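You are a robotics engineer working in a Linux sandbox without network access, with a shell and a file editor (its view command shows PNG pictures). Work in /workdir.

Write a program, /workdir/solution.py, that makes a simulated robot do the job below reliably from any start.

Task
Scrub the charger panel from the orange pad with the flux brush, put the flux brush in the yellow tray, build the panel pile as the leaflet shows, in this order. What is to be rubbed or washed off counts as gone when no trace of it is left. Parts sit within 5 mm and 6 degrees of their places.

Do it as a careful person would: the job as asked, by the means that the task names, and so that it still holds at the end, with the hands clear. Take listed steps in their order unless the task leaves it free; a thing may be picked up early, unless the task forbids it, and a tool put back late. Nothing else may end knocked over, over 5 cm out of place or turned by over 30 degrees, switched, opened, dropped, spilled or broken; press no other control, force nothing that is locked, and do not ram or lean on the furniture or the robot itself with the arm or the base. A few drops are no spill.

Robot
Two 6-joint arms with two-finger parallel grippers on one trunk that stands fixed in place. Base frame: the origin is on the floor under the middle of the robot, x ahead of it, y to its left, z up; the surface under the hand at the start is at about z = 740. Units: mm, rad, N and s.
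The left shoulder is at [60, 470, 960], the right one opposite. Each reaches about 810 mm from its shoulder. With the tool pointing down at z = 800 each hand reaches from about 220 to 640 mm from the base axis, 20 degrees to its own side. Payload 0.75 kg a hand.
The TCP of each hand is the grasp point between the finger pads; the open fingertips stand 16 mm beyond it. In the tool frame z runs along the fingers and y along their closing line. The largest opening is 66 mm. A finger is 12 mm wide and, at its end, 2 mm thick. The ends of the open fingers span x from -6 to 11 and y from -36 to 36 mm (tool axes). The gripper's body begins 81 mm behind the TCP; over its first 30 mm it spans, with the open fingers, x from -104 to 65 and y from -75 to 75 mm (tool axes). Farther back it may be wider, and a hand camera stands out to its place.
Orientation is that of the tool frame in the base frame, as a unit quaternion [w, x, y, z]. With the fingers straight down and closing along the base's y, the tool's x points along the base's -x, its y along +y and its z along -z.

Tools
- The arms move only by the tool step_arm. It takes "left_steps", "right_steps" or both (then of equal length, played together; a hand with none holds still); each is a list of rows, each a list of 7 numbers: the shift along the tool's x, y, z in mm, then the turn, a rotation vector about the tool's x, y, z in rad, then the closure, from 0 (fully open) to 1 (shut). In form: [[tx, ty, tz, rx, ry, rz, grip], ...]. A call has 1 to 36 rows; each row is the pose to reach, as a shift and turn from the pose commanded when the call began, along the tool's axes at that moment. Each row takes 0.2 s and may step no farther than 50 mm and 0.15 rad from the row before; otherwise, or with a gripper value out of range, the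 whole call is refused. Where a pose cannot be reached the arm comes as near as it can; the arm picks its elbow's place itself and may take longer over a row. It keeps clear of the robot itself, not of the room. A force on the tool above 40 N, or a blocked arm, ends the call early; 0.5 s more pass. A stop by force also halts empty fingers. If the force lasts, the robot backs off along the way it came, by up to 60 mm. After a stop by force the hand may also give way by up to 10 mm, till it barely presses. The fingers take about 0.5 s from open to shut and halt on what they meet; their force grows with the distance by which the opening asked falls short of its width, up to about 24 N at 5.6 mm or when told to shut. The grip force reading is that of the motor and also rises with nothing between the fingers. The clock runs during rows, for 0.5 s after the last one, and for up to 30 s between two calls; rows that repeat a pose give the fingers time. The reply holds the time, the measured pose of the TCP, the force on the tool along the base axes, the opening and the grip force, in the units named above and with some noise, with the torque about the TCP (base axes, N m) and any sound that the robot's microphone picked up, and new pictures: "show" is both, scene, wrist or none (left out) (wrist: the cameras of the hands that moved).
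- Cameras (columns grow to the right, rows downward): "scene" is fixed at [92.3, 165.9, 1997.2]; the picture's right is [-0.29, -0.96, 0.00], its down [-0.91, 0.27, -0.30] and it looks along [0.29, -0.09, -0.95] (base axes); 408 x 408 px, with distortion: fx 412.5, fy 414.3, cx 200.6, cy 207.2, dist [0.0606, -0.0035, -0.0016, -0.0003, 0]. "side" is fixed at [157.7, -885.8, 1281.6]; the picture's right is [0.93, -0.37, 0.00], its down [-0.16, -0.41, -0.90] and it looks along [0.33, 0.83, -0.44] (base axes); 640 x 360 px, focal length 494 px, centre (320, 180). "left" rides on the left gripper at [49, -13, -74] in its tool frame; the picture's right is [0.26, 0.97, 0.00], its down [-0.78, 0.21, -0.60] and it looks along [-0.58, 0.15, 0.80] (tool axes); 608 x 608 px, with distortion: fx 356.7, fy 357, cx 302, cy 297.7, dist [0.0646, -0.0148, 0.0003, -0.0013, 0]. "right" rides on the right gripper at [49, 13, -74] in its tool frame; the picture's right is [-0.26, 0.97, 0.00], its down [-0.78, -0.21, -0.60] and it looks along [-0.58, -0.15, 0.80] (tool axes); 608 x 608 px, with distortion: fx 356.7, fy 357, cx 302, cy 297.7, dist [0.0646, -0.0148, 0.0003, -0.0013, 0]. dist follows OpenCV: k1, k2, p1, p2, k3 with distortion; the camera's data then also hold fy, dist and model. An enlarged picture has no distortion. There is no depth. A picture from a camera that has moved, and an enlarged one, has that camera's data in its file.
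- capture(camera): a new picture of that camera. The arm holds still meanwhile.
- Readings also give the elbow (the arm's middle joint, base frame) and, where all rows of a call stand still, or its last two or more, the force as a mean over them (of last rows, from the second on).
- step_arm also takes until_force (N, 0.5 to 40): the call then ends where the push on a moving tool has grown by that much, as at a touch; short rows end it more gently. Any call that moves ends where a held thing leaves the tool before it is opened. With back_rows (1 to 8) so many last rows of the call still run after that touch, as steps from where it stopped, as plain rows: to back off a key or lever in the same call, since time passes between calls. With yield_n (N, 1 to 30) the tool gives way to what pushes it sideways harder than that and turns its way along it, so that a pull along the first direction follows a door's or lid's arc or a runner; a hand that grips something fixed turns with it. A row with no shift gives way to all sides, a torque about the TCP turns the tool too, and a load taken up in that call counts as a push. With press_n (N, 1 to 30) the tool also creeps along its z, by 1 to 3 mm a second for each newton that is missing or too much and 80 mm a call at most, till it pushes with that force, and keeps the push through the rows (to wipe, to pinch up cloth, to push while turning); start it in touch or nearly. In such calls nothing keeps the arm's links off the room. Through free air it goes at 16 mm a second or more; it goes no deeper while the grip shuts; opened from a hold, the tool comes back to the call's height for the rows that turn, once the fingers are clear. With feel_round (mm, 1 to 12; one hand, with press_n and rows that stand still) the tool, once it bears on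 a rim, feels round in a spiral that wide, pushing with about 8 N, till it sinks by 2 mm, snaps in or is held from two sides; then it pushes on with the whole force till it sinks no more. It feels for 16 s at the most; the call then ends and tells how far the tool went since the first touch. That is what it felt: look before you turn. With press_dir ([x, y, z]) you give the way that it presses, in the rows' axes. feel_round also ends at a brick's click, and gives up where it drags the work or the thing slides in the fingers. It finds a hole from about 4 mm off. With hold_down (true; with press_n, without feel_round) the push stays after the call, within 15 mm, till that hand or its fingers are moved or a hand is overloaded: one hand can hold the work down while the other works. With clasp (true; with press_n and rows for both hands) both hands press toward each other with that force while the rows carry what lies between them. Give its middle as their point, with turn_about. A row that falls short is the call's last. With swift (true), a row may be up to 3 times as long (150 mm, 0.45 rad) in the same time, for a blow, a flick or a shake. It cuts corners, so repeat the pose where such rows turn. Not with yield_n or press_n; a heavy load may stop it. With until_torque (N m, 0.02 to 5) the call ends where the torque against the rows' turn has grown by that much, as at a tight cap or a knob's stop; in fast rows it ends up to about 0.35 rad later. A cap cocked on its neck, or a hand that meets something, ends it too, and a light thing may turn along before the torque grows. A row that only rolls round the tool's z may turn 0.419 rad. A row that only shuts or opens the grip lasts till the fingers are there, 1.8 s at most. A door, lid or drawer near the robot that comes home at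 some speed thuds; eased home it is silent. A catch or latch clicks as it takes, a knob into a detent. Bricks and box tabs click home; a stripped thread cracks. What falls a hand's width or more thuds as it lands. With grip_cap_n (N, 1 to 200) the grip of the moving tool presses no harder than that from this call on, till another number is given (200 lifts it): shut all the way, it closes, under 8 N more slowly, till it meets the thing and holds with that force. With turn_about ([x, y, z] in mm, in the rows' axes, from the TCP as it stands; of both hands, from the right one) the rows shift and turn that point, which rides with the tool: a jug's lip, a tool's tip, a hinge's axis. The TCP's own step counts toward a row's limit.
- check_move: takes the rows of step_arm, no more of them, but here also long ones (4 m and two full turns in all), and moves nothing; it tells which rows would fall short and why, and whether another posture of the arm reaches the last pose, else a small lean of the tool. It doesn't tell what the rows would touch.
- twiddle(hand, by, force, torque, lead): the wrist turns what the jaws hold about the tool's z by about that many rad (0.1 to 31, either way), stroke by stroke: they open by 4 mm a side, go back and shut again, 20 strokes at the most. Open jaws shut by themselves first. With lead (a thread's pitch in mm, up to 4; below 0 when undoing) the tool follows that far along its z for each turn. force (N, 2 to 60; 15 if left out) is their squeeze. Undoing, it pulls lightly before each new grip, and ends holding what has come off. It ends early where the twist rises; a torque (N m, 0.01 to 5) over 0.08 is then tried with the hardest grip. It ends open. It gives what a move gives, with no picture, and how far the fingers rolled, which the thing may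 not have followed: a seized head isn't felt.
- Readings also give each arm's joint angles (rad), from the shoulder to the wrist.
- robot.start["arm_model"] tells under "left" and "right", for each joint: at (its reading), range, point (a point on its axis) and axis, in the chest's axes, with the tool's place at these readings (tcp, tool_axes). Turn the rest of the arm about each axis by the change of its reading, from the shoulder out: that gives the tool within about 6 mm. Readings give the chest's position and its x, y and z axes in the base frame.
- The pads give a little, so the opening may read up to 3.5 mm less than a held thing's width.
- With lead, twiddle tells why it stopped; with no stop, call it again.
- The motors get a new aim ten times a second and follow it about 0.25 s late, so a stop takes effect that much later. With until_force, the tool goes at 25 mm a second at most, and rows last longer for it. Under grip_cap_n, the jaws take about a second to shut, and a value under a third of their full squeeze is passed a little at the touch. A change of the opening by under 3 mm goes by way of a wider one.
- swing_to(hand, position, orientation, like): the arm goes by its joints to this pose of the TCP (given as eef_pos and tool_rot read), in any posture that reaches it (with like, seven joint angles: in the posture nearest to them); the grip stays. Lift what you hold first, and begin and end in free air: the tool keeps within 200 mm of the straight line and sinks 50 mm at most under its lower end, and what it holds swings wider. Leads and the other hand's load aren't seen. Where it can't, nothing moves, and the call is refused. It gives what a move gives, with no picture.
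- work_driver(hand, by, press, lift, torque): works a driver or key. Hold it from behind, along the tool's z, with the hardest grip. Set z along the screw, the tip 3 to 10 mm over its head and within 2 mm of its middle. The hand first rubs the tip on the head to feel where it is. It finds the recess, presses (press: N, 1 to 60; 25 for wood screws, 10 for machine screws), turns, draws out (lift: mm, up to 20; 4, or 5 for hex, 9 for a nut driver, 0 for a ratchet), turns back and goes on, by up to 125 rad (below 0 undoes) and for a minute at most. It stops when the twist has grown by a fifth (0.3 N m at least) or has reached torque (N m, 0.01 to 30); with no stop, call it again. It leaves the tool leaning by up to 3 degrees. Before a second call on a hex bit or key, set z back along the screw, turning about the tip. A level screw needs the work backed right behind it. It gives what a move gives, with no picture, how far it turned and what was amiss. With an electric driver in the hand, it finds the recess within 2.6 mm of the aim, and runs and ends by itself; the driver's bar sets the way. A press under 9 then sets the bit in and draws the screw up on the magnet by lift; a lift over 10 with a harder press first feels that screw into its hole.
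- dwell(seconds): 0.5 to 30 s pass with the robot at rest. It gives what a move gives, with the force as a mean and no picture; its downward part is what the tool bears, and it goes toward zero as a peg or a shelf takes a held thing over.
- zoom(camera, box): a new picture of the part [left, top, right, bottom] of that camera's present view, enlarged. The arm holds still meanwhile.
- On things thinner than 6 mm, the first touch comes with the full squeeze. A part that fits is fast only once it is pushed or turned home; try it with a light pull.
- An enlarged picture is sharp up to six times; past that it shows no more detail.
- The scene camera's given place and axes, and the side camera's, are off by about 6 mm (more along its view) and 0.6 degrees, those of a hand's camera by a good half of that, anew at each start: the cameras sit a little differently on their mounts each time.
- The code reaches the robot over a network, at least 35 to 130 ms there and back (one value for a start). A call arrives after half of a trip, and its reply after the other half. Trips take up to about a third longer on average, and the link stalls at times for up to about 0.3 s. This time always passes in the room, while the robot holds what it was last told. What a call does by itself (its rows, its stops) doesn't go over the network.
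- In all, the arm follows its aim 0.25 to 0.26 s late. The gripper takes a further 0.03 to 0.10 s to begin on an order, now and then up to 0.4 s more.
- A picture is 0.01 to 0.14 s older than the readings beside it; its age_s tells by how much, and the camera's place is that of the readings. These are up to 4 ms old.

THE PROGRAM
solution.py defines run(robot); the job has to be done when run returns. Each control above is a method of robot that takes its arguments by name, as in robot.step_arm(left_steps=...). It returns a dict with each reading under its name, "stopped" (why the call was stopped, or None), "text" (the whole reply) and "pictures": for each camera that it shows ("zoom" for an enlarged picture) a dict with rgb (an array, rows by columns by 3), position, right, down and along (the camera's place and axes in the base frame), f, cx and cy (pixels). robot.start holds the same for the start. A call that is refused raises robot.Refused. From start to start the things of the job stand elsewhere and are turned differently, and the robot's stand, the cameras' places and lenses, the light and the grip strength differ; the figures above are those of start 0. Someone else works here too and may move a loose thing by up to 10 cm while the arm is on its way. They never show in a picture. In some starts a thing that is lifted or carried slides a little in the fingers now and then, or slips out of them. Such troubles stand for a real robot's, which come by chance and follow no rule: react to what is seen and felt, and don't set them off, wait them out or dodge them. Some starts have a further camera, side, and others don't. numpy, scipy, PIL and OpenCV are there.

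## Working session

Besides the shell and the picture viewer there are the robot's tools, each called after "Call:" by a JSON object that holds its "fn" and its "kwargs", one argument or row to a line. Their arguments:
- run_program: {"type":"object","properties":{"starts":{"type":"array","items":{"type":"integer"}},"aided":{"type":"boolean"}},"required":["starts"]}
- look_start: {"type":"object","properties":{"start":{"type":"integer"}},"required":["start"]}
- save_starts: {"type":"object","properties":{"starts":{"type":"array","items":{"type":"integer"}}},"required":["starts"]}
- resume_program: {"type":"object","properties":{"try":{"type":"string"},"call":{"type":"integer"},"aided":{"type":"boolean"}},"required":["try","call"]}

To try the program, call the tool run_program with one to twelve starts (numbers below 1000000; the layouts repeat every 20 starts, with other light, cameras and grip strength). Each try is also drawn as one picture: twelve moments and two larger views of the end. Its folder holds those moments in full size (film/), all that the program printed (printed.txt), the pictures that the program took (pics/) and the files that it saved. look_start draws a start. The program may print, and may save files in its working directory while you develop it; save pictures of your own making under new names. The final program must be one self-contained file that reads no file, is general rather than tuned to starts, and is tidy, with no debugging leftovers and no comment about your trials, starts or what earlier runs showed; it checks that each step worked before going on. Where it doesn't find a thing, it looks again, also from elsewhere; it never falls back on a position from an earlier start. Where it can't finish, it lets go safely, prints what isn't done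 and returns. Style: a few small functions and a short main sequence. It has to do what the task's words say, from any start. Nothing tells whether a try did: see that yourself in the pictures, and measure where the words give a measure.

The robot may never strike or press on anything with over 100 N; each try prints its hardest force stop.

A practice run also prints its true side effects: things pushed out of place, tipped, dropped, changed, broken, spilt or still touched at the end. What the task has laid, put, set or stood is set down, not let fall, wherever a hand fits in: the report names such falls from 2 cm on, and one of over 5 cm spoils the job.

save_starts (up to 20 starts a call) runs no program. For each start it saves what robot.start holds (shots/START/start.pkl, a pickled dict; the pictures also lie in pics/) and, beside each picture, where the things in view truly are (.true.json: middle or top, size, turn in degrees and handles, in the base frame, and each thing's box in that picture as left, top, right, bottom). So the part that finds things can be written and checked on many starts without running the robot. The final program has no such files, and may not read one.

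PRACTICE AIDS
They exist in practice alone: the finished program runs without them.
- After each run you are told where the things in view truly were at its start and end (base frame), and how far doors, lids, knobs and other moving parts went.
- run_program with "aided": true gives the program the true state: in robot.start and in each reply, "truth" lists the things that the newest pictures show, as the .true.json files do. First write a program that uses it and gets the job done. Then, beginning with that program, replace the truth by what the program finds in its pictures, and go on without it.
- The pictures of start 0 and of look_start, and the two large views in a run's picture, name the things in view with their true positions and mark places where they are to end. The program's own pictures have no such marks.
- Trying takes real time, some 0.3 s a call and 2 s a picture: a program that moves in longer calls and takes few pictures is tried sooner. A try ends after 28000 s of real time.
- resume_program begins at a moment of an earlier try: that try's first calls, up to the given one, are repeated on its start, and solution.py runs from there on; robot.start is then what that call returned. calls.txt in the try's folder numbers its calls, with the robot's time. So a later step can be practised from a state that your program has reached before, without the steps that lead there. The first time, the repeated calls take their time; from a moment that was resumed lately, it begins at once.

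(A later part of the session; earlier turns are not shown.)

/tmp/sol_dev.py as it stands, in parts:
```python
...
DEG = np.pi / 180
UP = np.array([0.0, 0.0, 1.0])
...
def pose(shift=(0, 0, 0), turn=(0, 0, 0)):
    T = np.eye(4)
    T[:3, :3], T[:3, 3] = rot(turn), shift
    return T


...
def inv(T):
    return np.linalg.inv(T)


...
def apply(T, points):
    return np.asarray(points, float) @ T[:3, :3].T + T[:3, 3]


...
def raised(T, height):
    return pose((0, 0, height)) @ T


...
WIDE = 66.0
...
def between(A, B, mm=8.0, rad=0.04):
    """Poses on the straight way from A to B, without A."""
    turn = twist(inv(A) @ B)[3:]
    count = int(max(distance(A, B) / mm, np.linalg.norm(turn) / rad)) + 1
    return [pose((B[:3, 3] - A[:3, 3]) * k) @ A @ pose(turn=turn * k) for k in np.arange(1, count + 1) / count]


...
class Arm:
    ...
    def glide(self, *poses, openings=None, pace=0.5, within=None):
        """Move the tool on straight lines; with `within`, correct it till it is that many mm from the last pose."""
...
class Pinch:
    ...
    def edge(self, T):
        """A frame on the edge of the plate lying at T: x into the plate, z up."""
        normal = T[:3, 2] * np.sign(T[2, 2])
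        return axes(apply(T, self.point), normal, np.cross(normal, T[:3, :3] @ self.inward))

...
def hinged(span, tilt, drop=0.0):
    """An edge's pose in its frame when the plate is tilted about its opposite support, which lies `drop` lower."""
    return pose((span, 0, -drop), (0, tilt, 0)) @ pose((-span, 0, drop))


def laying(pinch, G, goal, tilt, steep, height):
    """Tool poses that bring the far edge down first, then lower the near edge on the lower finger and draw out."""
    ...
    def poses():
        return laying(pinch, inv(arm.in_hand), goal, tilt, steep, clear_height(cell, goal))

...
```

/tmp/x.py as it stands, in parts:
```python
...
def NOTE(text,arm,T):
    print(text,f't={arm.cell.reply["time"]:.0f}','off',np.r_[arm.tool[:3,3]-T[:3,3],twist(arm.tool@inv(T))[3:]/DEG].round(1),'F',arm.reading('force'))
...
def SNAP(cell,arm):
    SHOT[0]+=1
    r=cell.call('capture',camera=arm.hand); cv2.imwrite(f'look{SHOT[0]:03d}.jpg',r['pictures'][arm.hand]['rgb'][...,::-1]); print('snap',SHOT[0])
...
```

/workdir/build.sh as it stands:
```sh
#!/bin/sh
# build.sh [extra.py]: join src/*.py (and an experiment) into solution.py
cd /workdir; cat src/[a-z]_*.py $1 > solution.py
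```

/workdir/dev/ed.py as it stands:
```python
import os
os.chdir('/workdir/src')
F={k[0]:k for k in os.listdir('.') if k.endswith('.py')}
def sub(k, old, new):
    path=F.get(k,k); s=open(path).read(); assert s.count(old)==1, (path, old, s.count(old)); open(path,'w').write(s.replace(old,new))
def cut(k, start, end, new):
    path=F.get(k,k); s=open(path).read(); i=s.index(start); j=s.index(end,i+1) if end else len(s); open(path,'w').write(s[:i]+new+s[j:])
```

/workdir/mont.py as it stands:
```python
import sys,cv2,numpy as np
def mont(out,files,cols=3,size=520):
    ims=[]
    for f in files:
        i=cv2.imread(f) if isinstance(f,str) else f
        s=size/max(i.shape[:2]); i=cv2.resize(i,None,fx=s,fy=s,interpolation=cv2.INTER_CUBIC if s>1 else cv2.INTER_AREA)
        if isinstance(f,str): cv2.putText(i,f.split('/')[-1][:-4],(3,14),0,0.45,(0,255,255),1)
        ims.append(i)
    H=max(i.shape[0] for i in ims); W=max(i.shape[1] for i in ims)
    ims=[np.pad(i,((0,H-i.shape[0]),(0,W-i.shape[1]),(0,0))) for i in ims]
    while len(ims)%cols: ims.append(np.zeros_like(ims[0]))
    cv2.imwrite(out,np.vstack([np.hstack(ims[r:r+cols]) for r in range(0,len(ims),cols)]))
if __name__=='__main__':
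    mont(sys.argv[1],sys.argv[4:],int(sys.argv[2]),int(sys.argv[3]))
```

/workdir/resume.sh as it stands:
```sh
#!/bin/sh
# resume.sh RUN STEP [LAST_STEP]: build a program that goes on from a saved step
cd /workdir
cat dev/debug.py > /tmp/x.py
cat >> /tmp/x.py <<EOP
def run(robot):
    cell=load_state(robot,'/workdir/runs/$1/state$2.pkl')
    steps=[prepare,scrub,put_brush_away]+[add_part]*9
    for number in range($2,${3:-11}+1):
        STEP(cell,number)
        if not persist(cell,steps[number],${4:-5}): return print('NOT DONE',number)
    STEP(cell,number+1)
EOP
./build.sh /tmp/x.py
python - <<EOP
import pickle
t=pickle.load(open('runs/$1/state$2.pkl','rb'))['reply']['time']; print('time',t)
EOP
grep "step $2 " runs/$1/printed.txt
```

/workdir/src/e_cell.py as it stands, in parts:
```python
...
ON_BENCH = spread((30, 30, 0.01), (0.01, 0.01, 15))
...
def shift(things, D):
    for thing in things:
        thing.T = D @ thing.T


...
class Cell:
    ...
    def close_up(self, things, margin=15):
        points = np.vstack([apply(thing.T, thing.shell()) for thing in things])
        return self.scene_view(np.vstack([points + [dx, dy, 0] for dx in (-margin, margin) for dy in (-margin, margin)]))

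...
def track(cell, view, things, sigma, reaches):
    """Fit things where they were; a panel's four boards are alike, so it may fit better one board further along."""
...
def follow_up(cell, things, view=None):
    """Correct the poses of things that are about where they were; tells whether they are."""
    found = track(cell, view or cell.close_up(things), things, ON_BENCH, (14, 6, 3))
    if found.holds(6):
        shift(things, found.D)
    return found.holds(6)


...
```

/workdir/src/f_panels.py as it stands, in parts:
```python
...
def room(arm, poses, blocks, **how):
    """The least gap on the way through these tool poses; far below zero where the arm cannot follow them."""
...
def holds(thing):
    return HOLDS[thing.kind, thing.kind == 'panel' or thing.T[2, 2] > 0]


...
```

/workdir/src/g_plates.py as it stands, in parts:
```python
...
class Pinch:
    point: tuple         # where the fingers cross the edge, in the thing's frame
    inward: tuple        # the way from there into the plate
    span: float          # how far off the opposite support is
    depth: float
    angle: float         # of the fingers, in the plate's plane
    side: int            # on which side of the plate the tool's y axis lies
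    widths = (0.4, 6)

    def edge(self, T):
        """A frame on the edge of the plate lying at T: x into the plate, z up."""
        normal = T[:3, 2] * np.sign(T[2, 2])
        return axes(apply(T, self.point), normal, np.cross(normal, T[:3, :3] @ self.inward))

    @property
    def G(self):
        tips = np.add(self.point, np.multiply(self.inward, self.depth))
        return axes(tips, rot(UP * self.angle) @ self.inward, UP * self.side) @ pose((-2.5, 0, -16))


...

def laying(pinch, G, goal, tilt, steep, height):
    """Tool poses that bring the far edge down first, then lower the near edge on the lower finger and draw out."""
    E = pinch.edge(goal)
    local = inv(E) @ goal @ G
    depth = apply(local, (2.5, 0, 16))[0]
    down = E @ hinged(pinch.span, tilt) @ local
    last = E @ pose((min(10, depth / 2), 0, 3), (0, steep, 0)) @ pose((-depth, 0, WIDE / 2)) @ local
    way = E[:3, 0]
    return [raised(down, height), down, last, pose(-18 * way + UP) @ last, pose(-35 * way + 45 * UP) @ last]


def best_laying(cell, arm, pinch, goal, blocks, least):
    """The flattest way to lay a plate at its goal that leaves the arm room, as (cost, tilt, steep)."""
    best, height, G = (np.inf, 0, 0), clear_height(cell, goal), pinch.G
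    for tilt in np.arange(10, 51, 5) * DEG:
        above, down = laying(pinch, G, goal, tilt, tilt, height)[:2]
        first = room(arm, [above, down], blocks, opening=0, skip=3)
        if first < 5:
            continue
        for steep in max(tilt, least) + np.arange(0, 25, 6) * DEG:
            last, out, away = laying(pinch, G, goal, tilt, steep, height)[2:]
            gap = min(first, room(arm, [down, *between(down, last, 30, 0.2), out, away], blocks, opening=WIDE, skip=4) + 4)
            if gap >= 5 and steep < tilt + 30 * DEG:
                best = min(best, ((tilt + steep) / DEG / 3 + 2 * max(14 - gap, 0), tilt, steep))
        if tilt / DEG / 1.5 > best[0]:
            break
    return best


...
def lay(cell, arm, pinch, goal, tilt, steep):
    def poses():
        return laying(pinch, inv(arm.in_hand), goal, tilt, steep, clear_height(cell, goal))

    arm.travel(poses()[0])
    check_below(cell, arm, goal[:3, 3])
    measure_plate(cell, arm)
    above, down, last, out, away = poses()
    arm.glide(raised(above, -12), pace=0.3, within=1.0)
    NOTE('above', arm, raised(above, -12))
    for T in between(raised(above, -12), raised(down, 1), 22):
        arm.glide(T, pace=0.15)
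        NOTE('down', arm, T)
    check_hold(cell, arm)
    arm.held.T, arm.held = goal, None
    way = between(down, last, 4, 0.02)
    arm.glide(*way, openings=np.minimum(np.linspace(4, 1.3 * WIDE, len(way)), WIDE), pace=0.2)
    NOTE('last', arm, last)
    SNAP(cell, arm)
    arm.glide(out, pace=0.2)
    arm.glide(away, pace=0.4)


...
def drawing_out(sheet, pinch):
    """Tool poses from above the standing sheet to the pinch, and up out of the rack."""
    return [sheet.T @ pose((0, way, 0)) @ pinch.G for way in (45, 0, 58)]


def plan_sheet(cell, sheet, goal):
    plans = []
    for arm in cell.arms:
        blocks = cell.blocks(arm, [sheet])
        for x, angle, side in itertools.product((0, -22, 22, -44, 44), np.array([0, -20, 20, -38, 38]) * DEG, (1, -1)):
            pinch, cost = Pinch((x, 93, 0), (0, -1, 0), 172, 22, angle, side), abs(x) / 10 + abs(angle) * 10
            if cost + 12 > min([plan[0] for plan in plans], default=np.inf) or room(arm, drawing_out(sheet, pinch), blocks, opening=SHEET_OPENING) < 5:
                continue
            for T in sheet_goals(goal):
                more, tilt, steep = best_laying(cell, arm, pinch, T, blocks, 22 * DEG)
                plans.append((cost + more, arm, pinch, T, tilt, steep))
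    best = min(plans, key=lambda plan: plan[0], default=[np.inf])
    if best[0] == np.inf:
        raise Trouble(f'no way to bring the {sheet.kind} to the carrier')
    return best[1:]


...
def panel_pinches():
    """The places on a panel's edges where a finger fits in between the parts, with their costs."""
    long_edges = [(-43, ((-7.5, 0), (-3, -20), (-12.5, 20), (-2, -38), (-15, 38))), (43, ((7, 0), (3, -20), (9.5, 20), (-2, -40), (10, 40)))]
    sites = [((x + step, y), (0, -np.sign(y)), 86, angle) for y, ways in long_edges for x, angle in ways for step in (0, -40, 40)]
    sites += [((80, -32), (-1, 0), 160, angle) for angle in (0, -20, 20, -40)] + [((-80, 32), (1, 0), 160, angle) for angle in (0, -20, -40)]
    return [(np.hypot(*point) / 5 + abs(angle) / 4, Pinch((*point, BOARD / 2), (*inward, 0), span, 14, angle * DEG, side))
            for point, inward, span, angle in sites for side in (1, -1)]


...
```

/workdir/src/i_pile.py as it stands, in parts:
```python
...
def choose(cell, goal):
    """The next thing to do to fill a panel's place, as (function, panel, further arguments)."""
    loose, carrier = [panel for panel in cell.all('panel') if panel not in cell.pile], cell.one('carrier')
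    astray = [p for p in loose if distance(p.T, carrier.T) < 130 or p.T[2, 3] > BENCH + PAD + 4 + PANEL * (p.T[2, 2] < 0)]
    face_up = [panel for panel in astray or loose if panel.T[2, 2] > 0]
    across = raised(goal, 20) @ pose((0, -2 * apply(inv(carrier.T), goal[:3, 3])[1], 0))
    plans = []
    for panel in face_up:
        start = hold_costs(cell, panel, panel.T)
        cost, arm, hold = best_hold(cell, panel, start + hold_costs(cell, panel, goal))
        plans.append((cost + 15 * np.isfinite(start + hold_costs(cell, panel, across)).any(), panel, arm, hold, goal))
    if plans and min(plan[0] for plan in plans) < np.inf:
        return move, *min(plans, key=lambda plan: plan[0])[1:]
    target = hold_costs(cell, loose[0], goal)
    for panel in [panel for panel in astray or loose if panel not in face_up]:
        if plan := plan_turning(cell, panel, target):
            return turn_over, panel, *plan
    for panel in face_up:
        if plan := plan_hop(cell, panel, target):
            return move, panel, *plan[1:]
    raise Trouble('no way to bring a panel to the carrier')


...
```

```bash
cd /workdir/dev && python - <<'EOF'
from ed import *
sub('g','''    depth: float
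    angle: float         # of the fingers, in the plate's plane
''','''    sink: float          # how far below the laid plate the lower finger can go
    angle: float         # of the fingers, in the plate's plane
''')
sub('g','np.multiply(self.inward, self.depth))','np.multiply(self.inward, 14))')
cut('g','def laying(','def best_laying','''def laying(pinch, G, goal, tilt, steep, height):
    """Tool poses that bring the far edge down first, then lower the near edge on the lower finger and draw out."""
    E = pinch.edge(goal)
    local = inv(E) @ goal @ G
    depth, way = apply(local, (2.5, 0, 16))[0], E[:3, 0]
    down = E @ hinged(pinch.span, tilt) @ local
    low, free = [E @ pose(tip, (0, steep, 0)) @ pose((-depth, 0, WIDE / 2)) @ local
                 for tip in ((min(depth, 14), 0, 3 - pinch.sink / 5), (min(depth, 14) / 2.5, 0, 3 - pinch.sink))]
    return [raised(down, height), down, low, free, pose(-16 * way + UP) @ free, pose(-33 * way + 45 * UP) @ free]


''')
sub('g','''            last, out, away = laying(pinch, G, goal, tilt, steep, height)[2:]
            gap = min(first, room(arm, [down, *between(down, last, 30, 0.2), out, away], blocks, opening=WIDE, skip=4) + 4)
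''','''            low, *leaving = laying(pinch, G, goal, tilt, steep, height)[2:]
            gap = min(first, room(arm, [down, *between(down, low, 30, 0.2), *leaving], blocks, opening=WIDE, skip=4) + 4)
''')
sub('g','above, down, last, out, away = poses()','above, down, low, free, out, away = poses()')
cut('g','    way = between(down, last, 4, 0.02)','    arm.glide(away','''    way = between(down, low, 4, 0.02)
    arm.glide(*way, openings=np.minimum(np.linspace(4, 1.3 * WIDE, len(way)), WIDE), pace=0.2)
    NOTE('low', arm, low)
    SNAP(cell, arm)
    arm.glide(free, pace=0.1)
    NOTE('free', arm, free)
    arm.glide(out, pace=0.2)
''')
sub('g','(0, -1, 0), 172, 22, angle, side)','(0, -1, 0), 172, 11, angle, side)')
sub('g','span, 14, angle * DEG, side))','span, 0, angle * DEG, side))')
sub('g','for way in (45, 0, 58)]','for way in (37, 0, 58)]')
sub('e','''    found = track(cell, view or cell.close_up(things), things, ON_BENCH, (14, 6, 3))
    if found.holds(6):
        shift(things, found.D)
    return found.holds(6)
''','''    found = track(cell, view or cell.close_up(things), things, ON_BENCH, (14, 6, 3))
    if found.holds(6, 0.8):
        shift(things, found.D)
    return found.holds(6, 0.8)
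''')
EOF
cd /workdir/dev && (timeout 550 python t10.py 2 4 5 10 > /tmp/p1.txt 2>&1 &) ; timeout 550 python t10.py 1 3 6 18 > /tmp/p2.txt 2>&1; sleep 20; cat /tmp/p1.txt /tmp/p2.txt
```

```text
2 R0hop(270,-180,120) brushR5[(24,70),(30,70),(35,70)] [17s] L3 L2 <l0,0,t20,s40> L3 R14 <l0,0,t15,s22> R22 FLIPR(-80,32,a0,lift30)->(286,70,92,t20,s30) L2 <l0,0,t15,s22> 30s
4 R2hop(570,-270,-90) brushR2[(77,130),(77,120),(52,100)] [22s] R3 R2 <l0,0,t25,s43> L3 L2 <l0,0,t20,s34> L3 FLIPR(-80,32,a0,lift35)->(270,-180,180,t30,s36) [6s] R2 <l0,0,t15,s22> 44s
5 R0hop(270,-210,120) brushR5[(29,70),(30,70),(31,60)] [15s] L3 L2 <l0,0,t20,s34> L6 R18 <l0,0,t15,s22> R30 FLIPL(80,-32,a0,lift35)->(290,104,77,t25,s48) L2 <l0,0,t10,s22> 27s
10 brushR2[(19,0),(17,0),(24,0)] [6s] L10 L11 <l0,0,t20,s40> L10 R14 <l0,0,t15,s22> FLIPL(-3,-43,a-20,lift55)->(350,14,-87,t35,s53) L10 R2hop(350,14,-87) L3 <l0,0,t10,s22> 21s
1 brushR2[(16,0),(16,0),(16,0)] [7s] L18 L6 <l0,0,t20,s34> L14 FLIPL(-8,-43,a0,lift40)->(370,33,-92,t35,s41) L6 <l0,0,t15,s22> R2hop(370,33,-92) [53s] L18 R6hop(420,-150,-150) L14 <l0,0,t10,s22> 72s
3 brushR2[(16,0),(16,0),(16,0)] [6s] R14 R3 <l0,-20,t20,s40> FLIPR(-8,-43,a0,lift35)->(385,-81,-94,t30,s36) R14 R18 <l0,-20,t15,s22> L2hop(390,120,-60) [46s] R14 L14 <l0,-20,t10,s22> 62s
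6 brushR2[(19,0),(19,0),(24,0)] [5s] L14 L18 <l-22,0,t20,s40> FLIPL(80,-32,a0,lift35)->(389,27,85,t20,s30) L10 R3hop(389,27,85) [38s] L18 <l-22,0,t15,s22> R3hop(420,-150,0) R14 L3hop(389,27,85) [24s] L18 <l0,0,t20,s22> 80s
18 brushR2[(19,0),(19,0),(24,0)] [6s] L10 L3 <l0,0,t20,s40> L10 R18 <l0,0,t15,s22> FLIPL(32,-43,a0,lift35)->(364,26,-106,t35,s47) L10 R10 <l0,0,t10,s22> 15s
```

```bash
cd /workdir/dev && python - <<'EOF'
from ed import *
sub('g','''    plans = []
    for arm in cell.arms:
        blocks = cell.blocks(arm, [sheet])
''','''    """The best way to lay a sheet. The posts cannot hold the cover back, so there the finger sinks clear before it draws out."""
    plans, sink = [], 11 if sheet.kind == 'cover' else 2
    for arm in cell.arms:
        blocks = cell.blocks(arm, [sheet])
''')
sub('g','(0, -1, 0), 172, 11, angle, side)','(0, -1, 0), 172, sink, angle, side)')
EOF
cd /workdir && ./resume.sh 024_start2 10
```

```text
time 583.1
===== step 10 t=583.1 calls=257 cpu=53 wall=15:52:26
```

Call:
{"fn": "resume_program", "kwargs": {
  "try": "024_start2",
  "call": 302,
  "aided": true
}}

```text
start 2: the program crashed; ended at 583 s after 0 calls; force stops 0; side effects: none; picture: runs/026_start2/film.png
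truly, at the start (base frame, mm): flux brush middle [251.0, -192.0, 747.0], turned 90.0 degrees; charger panel middle [286.0, 70.0, 754.0], turned 94.0 degrees; yellow tray top [493.0, -335.0, 744.0], turned -90.0 degrees; panel carrier middle [480.0, 93.0, 778.0], turned -96.0 degrees; charger panel middle [390.0, -156.0, 749.0], turned -88.0 degrees; charger panel middle [563.0, -167.0, 749.0], turned -85.0 degrees; separator sheet middle [547.0, 447.0, 838.0], turned 5.0 degrees; charger panel middle [275.0, 306.0, 749.0], turned -102.0 degrees; charger panel middle [419.0, 322.0, 749.0], turned -104.0 degrees; separator sheet middle [544.0, 487.0, 838.0], turned 5.0 degrees; charger panel middle [565.0, 318.0, 749.0], turned -82.0 degrees; cardboard cover middle [540.0, 530.0, 838.0], turned 5.0 degrees; orange pad middle [286.0, 70.0, 742.0], turned -88.0 degrees; sheet holder middle [544.0, 490.0, 762.0], turned -85.0 degrees; leaflet middle [749.0, 123.0, 873.0], turned -87.0 degrees
truly, at the end (base frame, mm): flux brush middle [498.0, -336.0, 751.0], turned 179.0 degrees; charger panel middle [286.0, 70.0, 754.0], turned 94.0 degrees; yellow tray top [493.0, -335.0, 744.0], turned -90.0 degrees; panel carrier middle [480.0, 93.0, 778.0], turned -96.0 degrees; charger panel middle [435.0, 96.0, 775.0], turned -96.0 degrees; charger panel middle [522.0, 89.0, 796.0], turned -96.0 degrees; separator sheet middle [479.0, 94.0, 765.0], turned -96.0 degrees; charger panel middle [434.0, 98.0, 755.0], turned -96.0 degrees; separator sheet middle [478.0, 93.0, 785.0], turned 84.0 degrees; cardboard cover middle [540.0, 530.0, 838.0], turned 5.0 degrees
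Traceback (most recent call last):
  File "solution.py", line 1838, in run
    cell=load_state(robot,'/workdir/runs/024_start2/state10.pkl')
  File "solution.py", line 1798, in load_state
    if a.hold: a.hold=globals()[a.hold[0]](**a.hold[1])
                      ~~~~~~~~~~~~~~~~~~~~^^^^^^^^^^^^^
TypeError: Pinch.__init__() got an unexpected keyword argument 'depth'
```

```bash
cd /workdir && sed -i 's/        if a.hold: a.hold=globals/        if a.hold and a.held: a.hold=globals/' dev/debug.py && ./resume.sh 024_start2 10
```

```text
time 583.1
===== step 10 t=583.1 calls=257 cpu=53 wall=15:52:26
```

Call:
{"fn": "resume_program", "kwargs": {
  "try": "024_start2",
  "call": 302,
  "aided": true
}}

```text
start 2: the program crashed; ended at 583 s after 0 calls; force stops 0; side effects: none; picture: runs/027_start2/film.png
truly, at the start (base frame, mm): flux brush middle [251.0, -192.0, 747.0], turned 90.0 degrees; charger panel middle [286.0, 70.0, 754.0], turned 94.0 degrees; yellow tray top [493.0, -335.0, 744.0], turned -90.0 degrees; panel carrier middle [480.0, 93.0, 778.0], turned -96.0 degrees; charger panel middle [390.0, -156.0, 749.0], turned -88.0 degrees; charger panel middle [563.0, -167.0, 749.0], turned -85.0 degrees; separator sheet middle [547.0, 447.0, 838.0], turned 5.0 degrees; charger panel middle [275.0, 306.0, 749.0], turned -102.0 degrees; charger panel middle [419.0, 322.0, 749.0], turned -104.0 degrees; separator sheet middle [544.0, 487.0, 838.0], turned 5.0 degrees; charger panel middle [565.0, 318.0, 749.0], turned -82.0 degrees; cardboard cover middle [540.0, 530.0, 838.0], turned 5.0 degrees; orange pad middle [286.0, 70.0, 742.0], turned -88.0 degrees; sheet holder middle [544.0, 490.0, 762.0], turned -85.0 degrees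; leaflet middle [749.0, 123.0, 873.0], turned -87.0 degrees
truly, at the end (base frame, mm): flux brush middle [498.0, -336.0, 751.0], turned 179.0 degrees; charger panel middle [286.0, 70.0, 754.0], turned 94.0 degrees; yellow tray top [493.0, -335.0, 744.0], turned -90.0 degrees; panel carrier middle [480.0, 93.0, 778.0], turned -96.0 degrees; charger panel middle [435.0, 96.0, 775.0], turned -96.0 degrees; charger panel middle [522.0, 89.0, 796.0], turned -96.0 degrees; separator sheet middle [479.0, 94.0, 765.0], turned -96.0 degrees; charger panel middle [434.0, 98.0, 755.0], turned -96.0 degrees; separator sheet middle [478.0, 93.0, 785.0], turned 84.0 degrees; cardboard cover middle [540.0, 530.0, 838.0], turned 5.0 degrees
===== step 10 t=583.1 calls=0 cpu=0 wall=17:00:43
Traceback (most recent call last):
  File "solution.py", line 1841, in run
    STEP(cell,number)
    ~~~~^^^^^^^^^^^^^
  File "solution.py", line 1836, in STEP
    print(f'===== step {number} t={cell.reply["time"]} calls={LAST.get("n",0)} cpu={time.process_time():.0f} wall={time.strftime("%H:%M:%S")}'); save_state(cell,f'state{number}.pkl')
                                                                                                                                                 ~~~~~~~~~~^^^^^^^^^^^^^^^^^^^^^^^^^^^
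  File "solution.py", line 1786, in save_state
    held=cell.things.index(a.held) if a.held else None,hold=a.hold and (type(a.hold).__name__,vars(a.hold))) for a in cell.arms],
                                                                                              ~~~~^^^^^^^^
TypeError: vars() argument must have __dict__ attribute
```

```bash
cd /workdir && sed -i 's/        if a.hold and a.held: a.hold=globals()\[a.hold\[0\]\](\*\*a.hold\[1\])/        a.hold=globals()[a.hold[0]](**a.hold[1]) if a.hold and a.held else None/' dev/debug.py && grep -n "a.hold=" dev/debug.py && ./resume.sh 024_start2 10
```

```text
30:        a.hold=globals()[a.hold[0]](**a.hold[1]) if a.hold and a.held else None
time 583.1
===== step 10 t=583.1 calls=257 cpu=53 wall=15:52:26
```

Call:
{"fn": "resume_program", "kwargs": {
  "try": "024_start2",
  "call": 302,
  "aided": true
}}

```text
start 2: the program ran to its end; ended at 743 s after 97 calls; force stops 0; side effects: none; picture: runs/028_start2/film.png
truly, at the start (base frame, mm): flux brush middle [251.0, -192.0, 747.0], turned 90.0 degrees; charger panel middle [286.0, 70.0, 754.0], turned 94.0 degrees; yellow tray top [493.0, -335.0, 744.0], turned -90.0 degrees; panel carrier middle [480.0, 93.0, 778.0], turned -96.0 degrees; charger panel middle [390.0, -156.0, 749.0], turned -88.0 degrees; charger panel middle [563.0, -167.0, 749.0], turned -85.0 degrees; separator sheet middle [547.0, 447.0, 838.0], turned 5.0 degrees; charger panel middle [275.0, 306.0, 749.0], turned -102.0 degrees; charger panel middle [419.0, 322.0, 749.0], turned -104.0 degrees; separator sheet middle [544.0, 487.0, 838.0], turned 5.0 degrees; charger panel middle [565.0, 318.0, 749.0], turned -82.0 degrees; cardboard cover middle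 [540.0, 530.0, 838.0], turned 5.0 degrees; orange pad middle [286.0, 70.0, 742.0], turned -88.0 degrees; sheet holder middle [544.0, 490.0, 762.0], turned -85.0 degrees; leaflet middle [749.0, 123.0, 873.0], turned -87.0 degrees
truly, at the end (base frame, mm): flux brush middle [498.0, -336.0, 751.0], turned 179.0 degrees; charger panel middle [434.0, 97.0, 796.0], turned -96.0 degrees; yellow tray top [493.0, -335.0, 744.0], turned -90.0 degrees; panel carrier middle [480.0, 93.0, 778.0], turned -96.0 degrees; charger panel middle [435.0, 96.0, 775.0], turned -96.0 degrees; charger panel middle [522.0, 89.0, 796.0], turned -96.0 degrees; separator sheet middle [479.0, 94.0, 765.0], turned -96.0 degrees; charger panel middle [434.0, 98.0, 755.0], turned -96.0 degrees; separator sheet middle [478.0, 93.0, 785.0], turned 84.0 degrees; cardboard cover middle [478.0, 94.0, 807.0], turned -96.0 degrees
truly, parts that move: bottom second small parts cabinet drawer slides from 0 (shut) to 125 (open) mm: 0 at the start, 0 to 0 on the way, 0 at the end; bottom left small parts cabinet drawer slides from 0 (shut) to 125 (open) mm: 0 at the start, 0 to 0 on the way, 0 at the end
  0.   -0.   -1.7] ['left', (2, array([[  0. ,   0. ,  -1. ],
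       [-14.7, -10.5,  21.5]])), '']
look 17 panel 73/74 [ 1.3 -1.1  0.4 -0.2 -1.2  0. ]
look 18 panel 42/46 [-0.5  0.6 -0.2 -0.1  0.1 -0. ]
landed t=689 off [ 0.4 -0.   0.6  0.1 -0.2 -0.1] F [1.0, -0.2, 6.5]
   then t=689 off [ 0.4 -0.   0.6  0.1 -0.2 -0.1] F [1.0, -0.2, 6.5]
width 22.9
look 19 panel 22/30 [-0.5 -0.5  0.5  0.2  1.1 -0.1]
look 20 carrier 20/20 [ 0.1 -0.5 -0.  -0.   0.   0.1]
look 21 panel 22/30 [ 0.   0.   0.  -0.1 -0.1  0. ]
over goal t=698 off [-0.3  0.4  0.2 -0.2 -0.1  0.1] F [-0.3, -1.1, 2.5]
landed t=699 off [ 0.3  0.6  1.   0.   0.2 -0.4] F [-8.9, 9.1, 4.7]
   then t=699 off [ 0.3  0.6  1.   0.   0.2 -0.4] F [-8.9, 9.1, 4.7]
look 22 carrier 153/154 [ 0.1 -0.1 -0.  -0.   0.  -0. ]
look 23 panel 79/79 [ 0.3 -1.  -0.  -0.   0.  -0.5]
off panel [ 0.89  0.31 -0.    0.    0.   -0.46]
   TRUE carrier [480.0, 93.0, 778.0] -96.0 [('char', [0.8, -46.2, 56.0], 0.0, 0), ('char', [1.7, -45.1, 35.0], 0.0, 0), ('char', [-0.4, 42.2, 56.0], 0.0, 0), ('sepa', [-0.9, -1.1, 25.0], 0.0, 180), ('char', [-0.2, -46.3, 15.0], 0.0, 0), ('char', [-0.6, 44.2, 35.0], 0.0, 0), ('sepa', [0.2, -2.0, 45.0], 180.0, 0)]
===== step 11 t=708.2 calls=78 cpu=18 wall=17:05:17
left Pinch(point=(0, 93, 0), inward=(0, -1, 0), span=172, sink=11, angle=np.float64(0.0), side=-1) 14.999999999999998 22.0
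look 24 cover 11/12 [-0.3 -0.7 -0.1  0.1  0.1 -1.2]
at sheet t=717 off [ 1.1  0.2  0.2 -0.3 -0.1 -0. ] F [0.9, 0.0, 3.7]
width 3.2
look 25 carrier 20/21 [ 0.1 -1.3  0.  -0.   0.  -0.1]
look 26 cover 32/32 [-1.4 -1.4  0.5 -0.2 -0.1 -0.1]
above t=729 off [ 0.1 -0.8 -0.  -0.2 -0.1 -0.1] F [-0.4, -1.8, 4.0]
down t=730 off [ 0.4  0.8 -1.2  0.4  0.3  0.1] F [-3.5, 6.4, 5.3]
down t=732 off [ 0.2  0.5 -0.8  0.6  0.1  0.3] F [-2.6, 6.4, 5.2]
low t=734 off [ 0.6  0.5 -1.1  0.1  0.   0. ] F [0.0, -1.0, -8.2]
snap 27
free t=736 off [ 1.   0.4 -0.2 -0.2 -0.1  0.3] F [1.7, -1.5, 4.0]
look 28 carrier 41/41 [-0.3 -0.3  0.  -0.  -0.  -0.1]
look 29 cover 33/34 [-0.7  1.5 -0.  -0.   0.   0. ]
off cover [-1.73  0.63  0.   -0.    0.   -0.1 ]
   TRUE carrier [480.0, 93.0, 778.0] -96.0 [('char', [0.8, -46.2, 56.0], 0.0, 0), ('char', [1.7, -45.1, 35.0], 0.0, 0), ('char', [-0.4, 42.2, 56.0], 0.0, 0), ('sepa', [-0.9, -1.1, 25.0], 0.0, 180), ('char', [-0.2, -46.3, 15.0], 0.0, 0), ('char', [-0.6, 44.2, 35.0], 0.0, 0), ('sepa', [0.2, -2.0, 45.0], 180.0, 0), ('card', [-0.8, -2.1, 67.0], 0.0, 180)]
===== step 12 t=742.8 calls=97 cpu=20 wall=17:06:21
```

```bash
cd /workdir && head -36 runs/028_start2/printed.txt | cut -c1-170
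```

```text
===== step 10 t=583.1 calls=0 cpu=0 wall=17:01:42
next turn_over [286.   66.8 762.6  -2.1  -2.3   0. ] ['right', '', '', '', '', '']
turn right Pinch(point=(-80, 32, 0.8), inward=(1, 0, 0), span=160, sink=0, angle=0.0, side=1) 29.999999999999996 [286.74  66.68 745.    -0.     0.     1.63] 20.0 29.99999
look 1 panel 55/56 [ 3.3 -1.1 -0.5 -0.1 -0.5  0. ]
look 2 panel 52/54 [-0.2 -0.9 -1.7 -0.3  0.1  0. ]
under t=605 off [-0.  -0.1  1.1  0.2  0.   0.2] F [-5.0, -6.6, 5.2]
snap 3
risen t=609 off [ 0.8 -0.6  0.8  0.2  0.  -0.2] F [1.2, 0.5, -7.5]
snap 4
width 1.8
snap 5
look 6 pad 18/19 [ 0.2 -0.  -0.  -0.   0.  -1.5]
look 7 panel 72/78 [ 2.2  3.3 -1.3 -0.6  0.7  1.9]
above t=626 off [-0.2  0.2  0.5  0.1  0.   0.1] F [-0.2, 0.0, -2.8]
down t=627 off [-0.9 -0.6 -1.3 -0.1  0.3  0.1] F [-4.1, -4.5, 5.7]
down t=628 off [-1.  -0.2 -1.2 -0.   0.2  0.2] F [-3.2, -4.0, 6.8]
low t=631 off [-0.2 -1.   0.5  0.2  0.3  0.2] F [-0.8, -1.3, -8.5]
snap 8
free t=633 off [-0.7  0.5  0.5 -0.1 -0.1  0.2] F [4.6, 7.1, -10.4]
look 9 panel 72/79 [-2.1  0.1 -0.   0.   0.  -0.2]
next move [284.7  66.7 745.    0.    0.    1.6] ['left', (2, array([[  0. ,   0. ,  -1. ],
       [-14.7, -10.5,  21.5]])), '']
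look 10 panel 70/73 [-0.5 -0.2  0.5 -0.1  0.1  0.1]
look 11 panel 44/48 [-0.1  0.  -0.1 -0.   0.9  0. ]
landed t=652 off [-1.3  1.7  0.   0.5  0.3 -0.3] F [-4.2, 7.6, 8.9]
   then t=652 off [-1.3  1.7  0.   0.5  0.3 -0.3] F [-4.2, 7.6, 8.9]
width 22.8
look 12 panel 24/30 [ 0.7  1.9 -0.  -0.  -0.9 -0.1]
look 13 carrier 20/20 [ 0.  -0.5 -0.  -0.   0.   0. ]
look 14 panel 21/29 [ 0.1  0.1  0.   0.1 -0.4 -0. ]
over goal t=668 off [ 0.5 -0.3  0.6 -0.2  0.  -0.1] F [0.6, -1.6, 3.8]
landed t=669 off [-0.4  0.2  0.4  0.1 -0.  -0.2] F [-6.7, 7.4, 4.8]
   then t=669 off [-0.4  0.2  0.4  0.1 -0.  -0.2] F [-6.7, 7.4, 4.8]
look 15 carrier 154/154 [-0. -0. -0. -0. -0. -0.]
look 16 panel 79/79 [-0.5  4.6 -0.  -0.   0.   0. ]
off panel [-4.57 -0.93  0.   -0.    0.    0.03]
```

```bash
cd /workdir && python mont.py /tmp/m.png 3 520 runs/028_start2/look011.jpg runs/028_start2/look012.jpg runs/028_start2/look014.jpg runs/028_start2/look016.jpg runs/028_start2/look018.jpg runs/028_start2/look021.jpg; sed -n 335,362p runs/028_start2/calls.txt
```

```text
335 635.2 s step_arm
336 640.3 s step_arm
337 640.4 s zoom
338 644.5 s step_arm
339 644.6 s capture
340 646.6 s step_arm
341 646.7 s capture
342 648.0 s step_arm
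343 649.0 s step_arm
344 649.9 s step_arm
345 651.5 s step_arm
346 652.6 s step_arm
347 654.4 s step_arm
348 654.4 s capture
349 661.0 s step_arm
350 663.8 s step_arm
351 663.9 s zoom
352 664.1 s capture
353 666.5 s step_arm
354 667.8 s step_arm
355 669.0 s step_arm
356 670.1 s step_arm
357 672.3 s step_arm
358 673.6 s step_arm
359 678.0 s step_arm
360 678.1 s zoom
361 683.7 s step_arm
362 683.8 s capture
```

View /tmp/m.png

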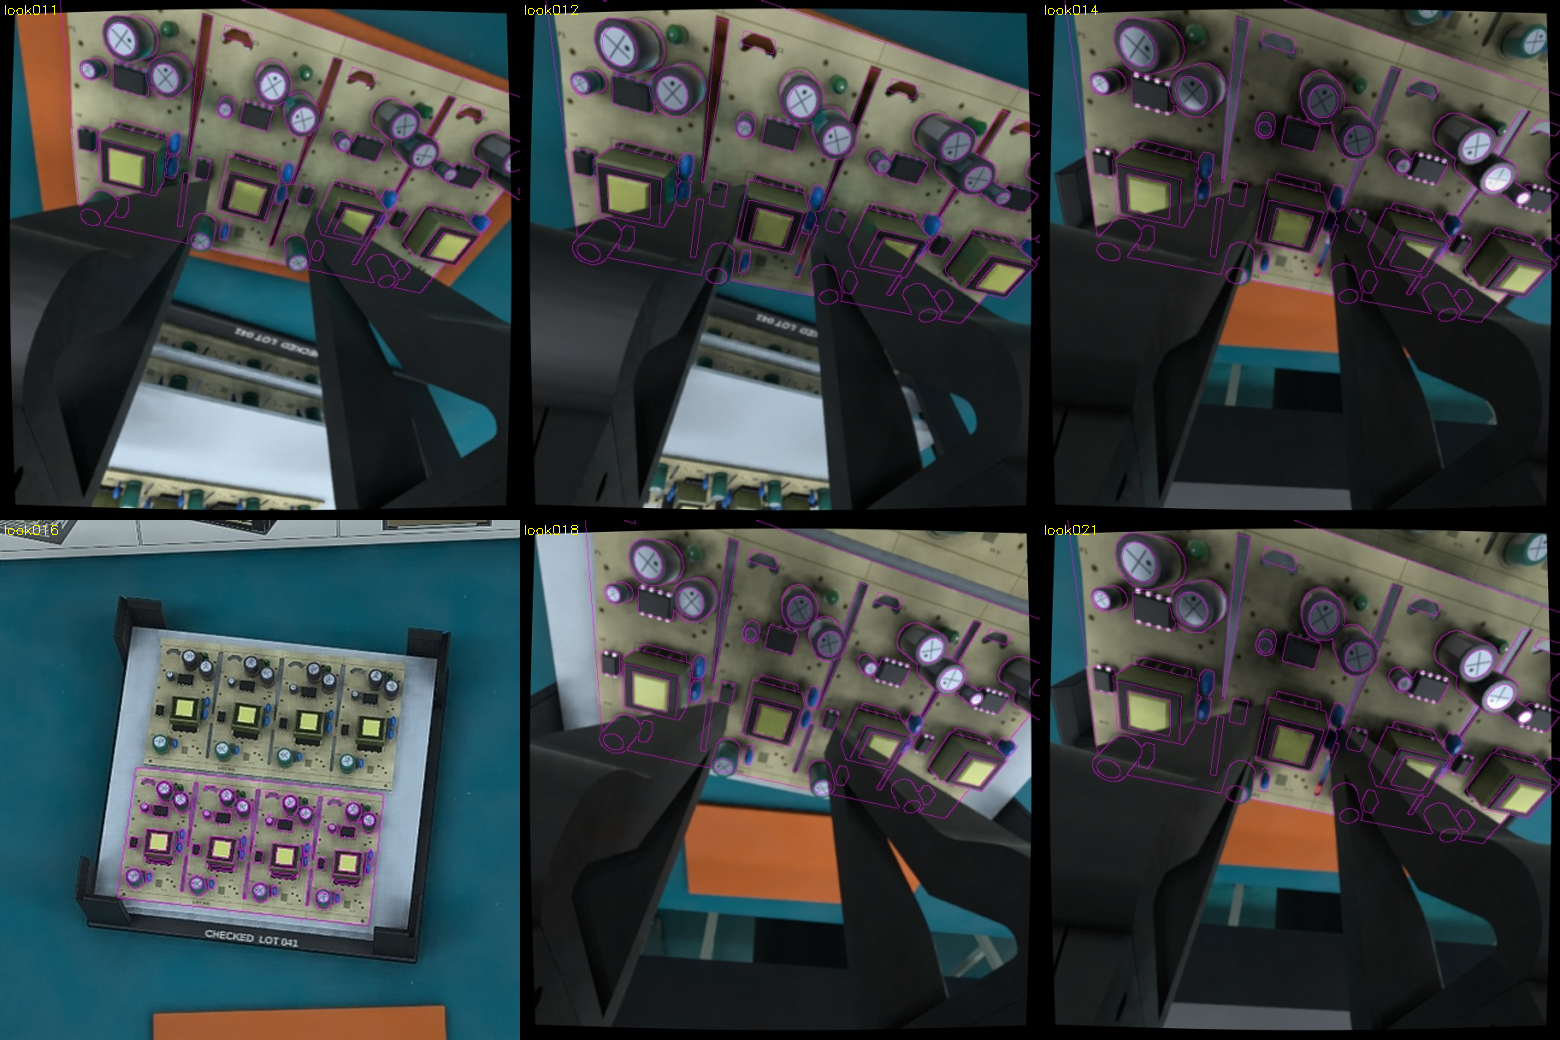

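```bash
cd /workdir && ./build.sh dev/debug.py && cat > dev/brief.sh <<'EOF'
#!/bin/sh
# brief.sh RUN: the main lines of a try
grep -E "^(=====|Trouble|Not done|The panel|haze|off |brush|patch|turn|next|SOUND|left Pinch|right Pinch|Traceback|[A-Za-z]*Error)" /workdir/runs/$1/printed.txt | sed 's/np.float64//g; s/np.int64//g; s/99999999*/9/g; s/00000000*[0-9]*//g; s/  */ /g' | cut -c1-${2:-130}
EOF
chmod +x dev/brief.sh
```

```text
(no output)
```

Call:
{"fn": "run_program", "kwargs": {
  "starts": [24]
}}

```text
start 24: the program ran to its end; ended at 290 s after 125 calls; force stops 0; side effects: pile brush is still touched; picture: runs/029_start24/film.png
truly, at the start (base frame, mm): flux brush middle [226.0, -330.0, 747.0], turned 79.0 degrees; charger panel middle [233.0, 0.0, 754.0], turned 92.0 degrees; yellow tray top [492.0, -427.0, 744.0], turned -102.0 degrees; panel carrier middle [418.0, 0.0, 778.0], turned -87.0 degrees; charger panel middle [347.0, -233.0, 749.0], turned -90.0 degrees; charger panel middle [470.0, -229.0, 749.0], turned -85.0 degrees; separator sheet middle [323.0, 335.0, 838.0], turned 7.0 degrees; charger panel middle [249.0, 193.0, 749.0], turned -92.0 degrees; charger panel middle [353.0, 215.0, 749.0], turned -89.0 degrees; separator sheet middle [318.0, 375.0, 838.0], turned 7.0 degrees; charger panel middle [599.0, 207.0, 749.0], turned -168.0 degrees; cardboard cover middle [313.0, 418.0, 838.0], turned 7.0 degrees; orange pad middle [233.0, 0.0, 742.0], turned -90.0 degrees; leaflet middle [694.0, -91.0, 873.0], turned -84.0 degrees; yellow tray middle [492.0, -427.0, 750.0], turned -102.0 degrees; bottom third small parts cabinet drawer middle [765.0, -199.0, 1079.0], slid to 0.0 (shut 0.0, open 125.0)
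truly, at the end (base frame, mm): flux brush middle [67.0, -300.0, 1355.0], turned 110.0 degrees; charger panel middle [233.0, 0.0, 754.0], turned 92.0 degrees; yellow tray top [492.0, -427.0, 744.0], turned -102.0 degrees; panel carrier middle [418.0, 0.0, 778.0], turned -87.0 degrees; charger panel middle [347.0, -233.0, 749.0], turned -90.0 degrees; charger panel middle [470.0, -229.0, 749.0], turned -85.0 degrees; separator sheet middle [323.0, 335.0, 838.0], turned 7.0 degrees; charger panel middle [249.0, 193.0, 749.0], turned -92.0 degrees; charger panel middle [353.0, 215.0, 749.0], turned -89.0 degrees; separator sheet middle [318.0, 375.0, 838.0], turned 7.0 degrees; charger panel middle [599.0, 207.0, 749.0], turned -168.0 degrees; cardboard cover middle [313.0, 418.0, 838.0], turned 7.0 degrees; sheet holder middle [318.0, 379.0, 762.0], turned -83.0 degrees
truly, parts that move: bottom third small parts cabinet drawer slides from 0 (shut) to 125 (open) mm: 0 at the start, 0 to 0 on the way, 0 at the end; bottom left small parts cabinet drawer slides from 0 (shut) to 125 (open) mm: 0 at the start, 0 to 0 on the way, 0 at the end; third left small parts cabinet drawer slides from 0 (shut) to 125 (open) mm: 0 at the start, 0 to 0 on the way, 0 at the end; bottom right small parts cabinet drawer slides from 0 (shut) to 125 (open) mm: 0 at the start, 0 to 0 on the way, 0 at the end
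]
landed t=132 off [ 1.   1.1 -0.4  0.2 -0.2  0. ] F [-5.5, -4.3, 4.6]
   then t=132 off [ 1.   1.1 -0.4  0.2 -0.2  0. ] F [-5.5, -4.3, 4.6]
width 10.9
over goal t=150 off [ 0.3  0.4 -0.3  0.  -0.1 -0.4] F [2.2, 1.1, 5.1]
landed t=151 off [ 0.1  0.9  0.3  0.2  0.2 -0.5] F [-3.6, -0.8, 9.0]
   then t=151 off [ 0.1  0.9  0.3  0.2  0.2 -0.5] F [-3.6, -0.8, 9.0]
brush 69.05969243790454 right 1.7453292519943295
look 14 brush 21/21 [ 0.9  1.7 -0.1  0.1  0.  -2.2]
look 15 brush 12/20 [-0.8  0.9 -0.2  0.  -0.   0.7]
landed t=172 off [-0.5  0.5 -0.1  0.2  0.1 -0. ] F [1.1, 1.6, 4.9]
   then t=172 off [-0.5  0.5 -0.1  0.2  0.1 -0. ] F [1.1, 1.6, 4.9]
width 11.1
patch -41 roll 48.00000000000001 -130.0
look 16 panel 9/10 [ 0.6  0.9 -0.  -0.   0.  -0.9]
touch 1 t=190 off [ 0.7  0.6  4.3 -0.   0.1  0.6] F [0.7, 3.6, 6.1]
scrubbed t=204 off [-4.5  2.4  0.8  0.2  0.1  0.4] F [4.9, 24.1, -2.9]
patch 0 roll 48.00000000000001 119.99999999999999
look 17 panel 35/38 [ 0.  -0.  -0.   0.   0.  -0.1]
touch 1 t=216 off [ 0.5  0.2  0.1  0.1 -0.4 -0.2] F [-2.4, -3.4, 3.9]
touch 3 t=217 off [-0.5  0.3  1.9  0.   0.1 -0.1] F [-6.8, -9.8, 6.5]
touch 5 t=218 off [ 0.3 -0.2  3.2  0.2  0.2  0.1] F [-4.6, -6.1, 9.3]
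scrubbed t=239 off [ 0.7 -0.1 -0.4  0.   0.1 -0. ] F [11.7, 16.6, -4.5]
patch 41 roll 40.00000000000001 100.0
look 18 panel 32/40 [-0.2  0.1 -0.  -0.   0.  -0.2]
touch 1 t=250 off [ 0.2  0.6  2.3  0.  -0.3 -0.1] F [-9.2, -12.7, 3.7]
scrubbed t=265 off [-0.1  0.2 -0.5  0.  -0.3  0.4] F [12.9, 17.6, -8.7]
look 19 panel 59/59 [-0.2  0.  -0.  -0.  -0.  -0.2]
haze [ 7.8  39.88 39.88]
patch -41 roll 47.99999999999997 130.0
look 20 panel 59/59 [ 0. -0. -0. -0. -0. -0.]
Trouble: the right arm cannot reach.
Trouble: step_arm was refused: row 1 steps farther than a row can; nothing moved.
Trouble: step_arm was refused: row 1 steps farther than a row can; nothing moved.
Trouble: step_arm was refused: row 1 steps farther than a row can; nothing moved.
Trouble: step_arm was refused: row 1 steps farther than a row can; nothing moved.
Trouble: step_arm was refused: row 1 steps farther than a row can; nothing moved.
Not done: scrubbing the panel; putting the brush in the tray; laying part 1 of the pile (panel); laying part 2 of the pile (panel); laying part 3 of the pile (separator); laying part 4 of the pile (panel); laying part 5 of the pile (panel); laying part 6 of the pile (separator); laying part 7 of the pile (panel); laying part 8 of the pile (panel); laying part 9 of the pile (cover)
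```

```bash
cd /workdir; head -30 runs/029_start24/printed.txt | cut -c1-150; tail -22 runs/029_start24/calls.txt | tr '\n' ';'; python mont.py /tmp/m.png 3 520 runs/029_start24/look016.jpg runs/029_start24/look017.jpg runs/029_start24/look018.jpg runs/029_start24/look019.jpg runs/029_start24/look020.jpg runs/029_start24/film/11*.png
```

```text
===== step 0 t=0.0 calls=0 cpu=1 wall=17:09:51
look 1 carrier 44/46 [0. 0. 0. 0. 0. 0.]
look 2 tray 26/26 [0. 0. 0. 0. 0. 0.]
look 3 pad 77/87 [0. 0. 0. 0. 0. 0.]
look 4 panel 79/79 [0. 0. 0. 0. 0. 0.]
look 5 panel 79/79 [0. 0. 0. 0. 0. 0.]
look 6 panel 79/79 [0. 0. 0. 0. 0. 0.]
look 7 panel 79/79 [0. 0. 0. 0. 0. 0.]
look 8 panel 79/79 [0. 0. 0. 0. 0. 0.]
look 9 brush 40/44 [0. 0. 0. 0. 0. 0.]
look 10 holder 71/83 [0. 0. 0. 0. 0. 0.]
look 11 leaflet 18/34 [0. 0. 0. 0. 0. 0.]
===== step 1 t=107.9 calls=45 cpu=30 wall=17:12:40
brush hop inf 73.24848264269093 right [ 270.   -360.    747.      0.      0.     -0.52]
look 12 brush 25/25 [ 1.3  0.6 -0.1  0.  -0.  -0.4]
look 13 brush 21/27 [ 0.9  0.9 -0.3  0.   0.  -0.5]
landed t=132 off [ 1.   1.1 -0.4  0.2 -0.2  0. ] F [-5.5, -4.3, 4.6]
   then t=132 off [ 1.   1.1 -0.4  0.2 -0.2  0. ] F [-5.5, -4.3, 4.6]
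width 10.9
over goal t=150 off [ 0.3  0.4 -0.3  0.  -0.1 -0.4] F [2.2, 1.1, 5.1]
landed t=151 off [ 0.1  0.9  0.3  0.2  0.2 -0.5] F [-3.6, -0.8, 9.0]
   then t=151 off [ 0.1  0.9  0.3  0.2  0.2 -0.5] F [-3.6, -0.8, 9.0]
brush 69.05969243790454 right 1.7453292519943295
look 14 brush 21/21 [ 0.9  1.7 -0.1  0.1  0.  -2.2]
look 15 brush 12/20 [-0.8  0.9 -0.2  0.  -0.   0.7]
landed t=172 off [-0.5  0.5 -0.1  0.2  0.1 -0. ] F [1.1, 1.6, 4.9]
   then t=172 off [-0.5  0.5 -0.1  0.2  0.1 -0. ] F [1.1, 1.6, 4.9]
width 11.1
patch -41 roll 48.00000000000001 -130.0
look 16 panel 9/10 [ 0.6  0.9 -0.  -0.   0.  -0.9]
99 244.1 s step_arm;100 245.1 s step_arm;101 246.1 s step_arm;102 247.1 s step_arm;103 248.0 s step_arm;104 249.8 s step_arm;105 257.6 s step_arm;106 265.0 s step_arm;107 266.2 s step_arm;108 271.9 s step_arm;109 272.0 s zoom;110 273.4 s step_arm;111 273.5 s zoom;112 277.6 s step_arm;113 278.4 s step_arm;114 283.4 s step_arm;115 284.1 s step_arm;116 285.1 s step_arm;117 286.1 s step_arm;118 287.1 s step_arm;119 288.1 s step_arm;120 288.9 s step_arm;
```

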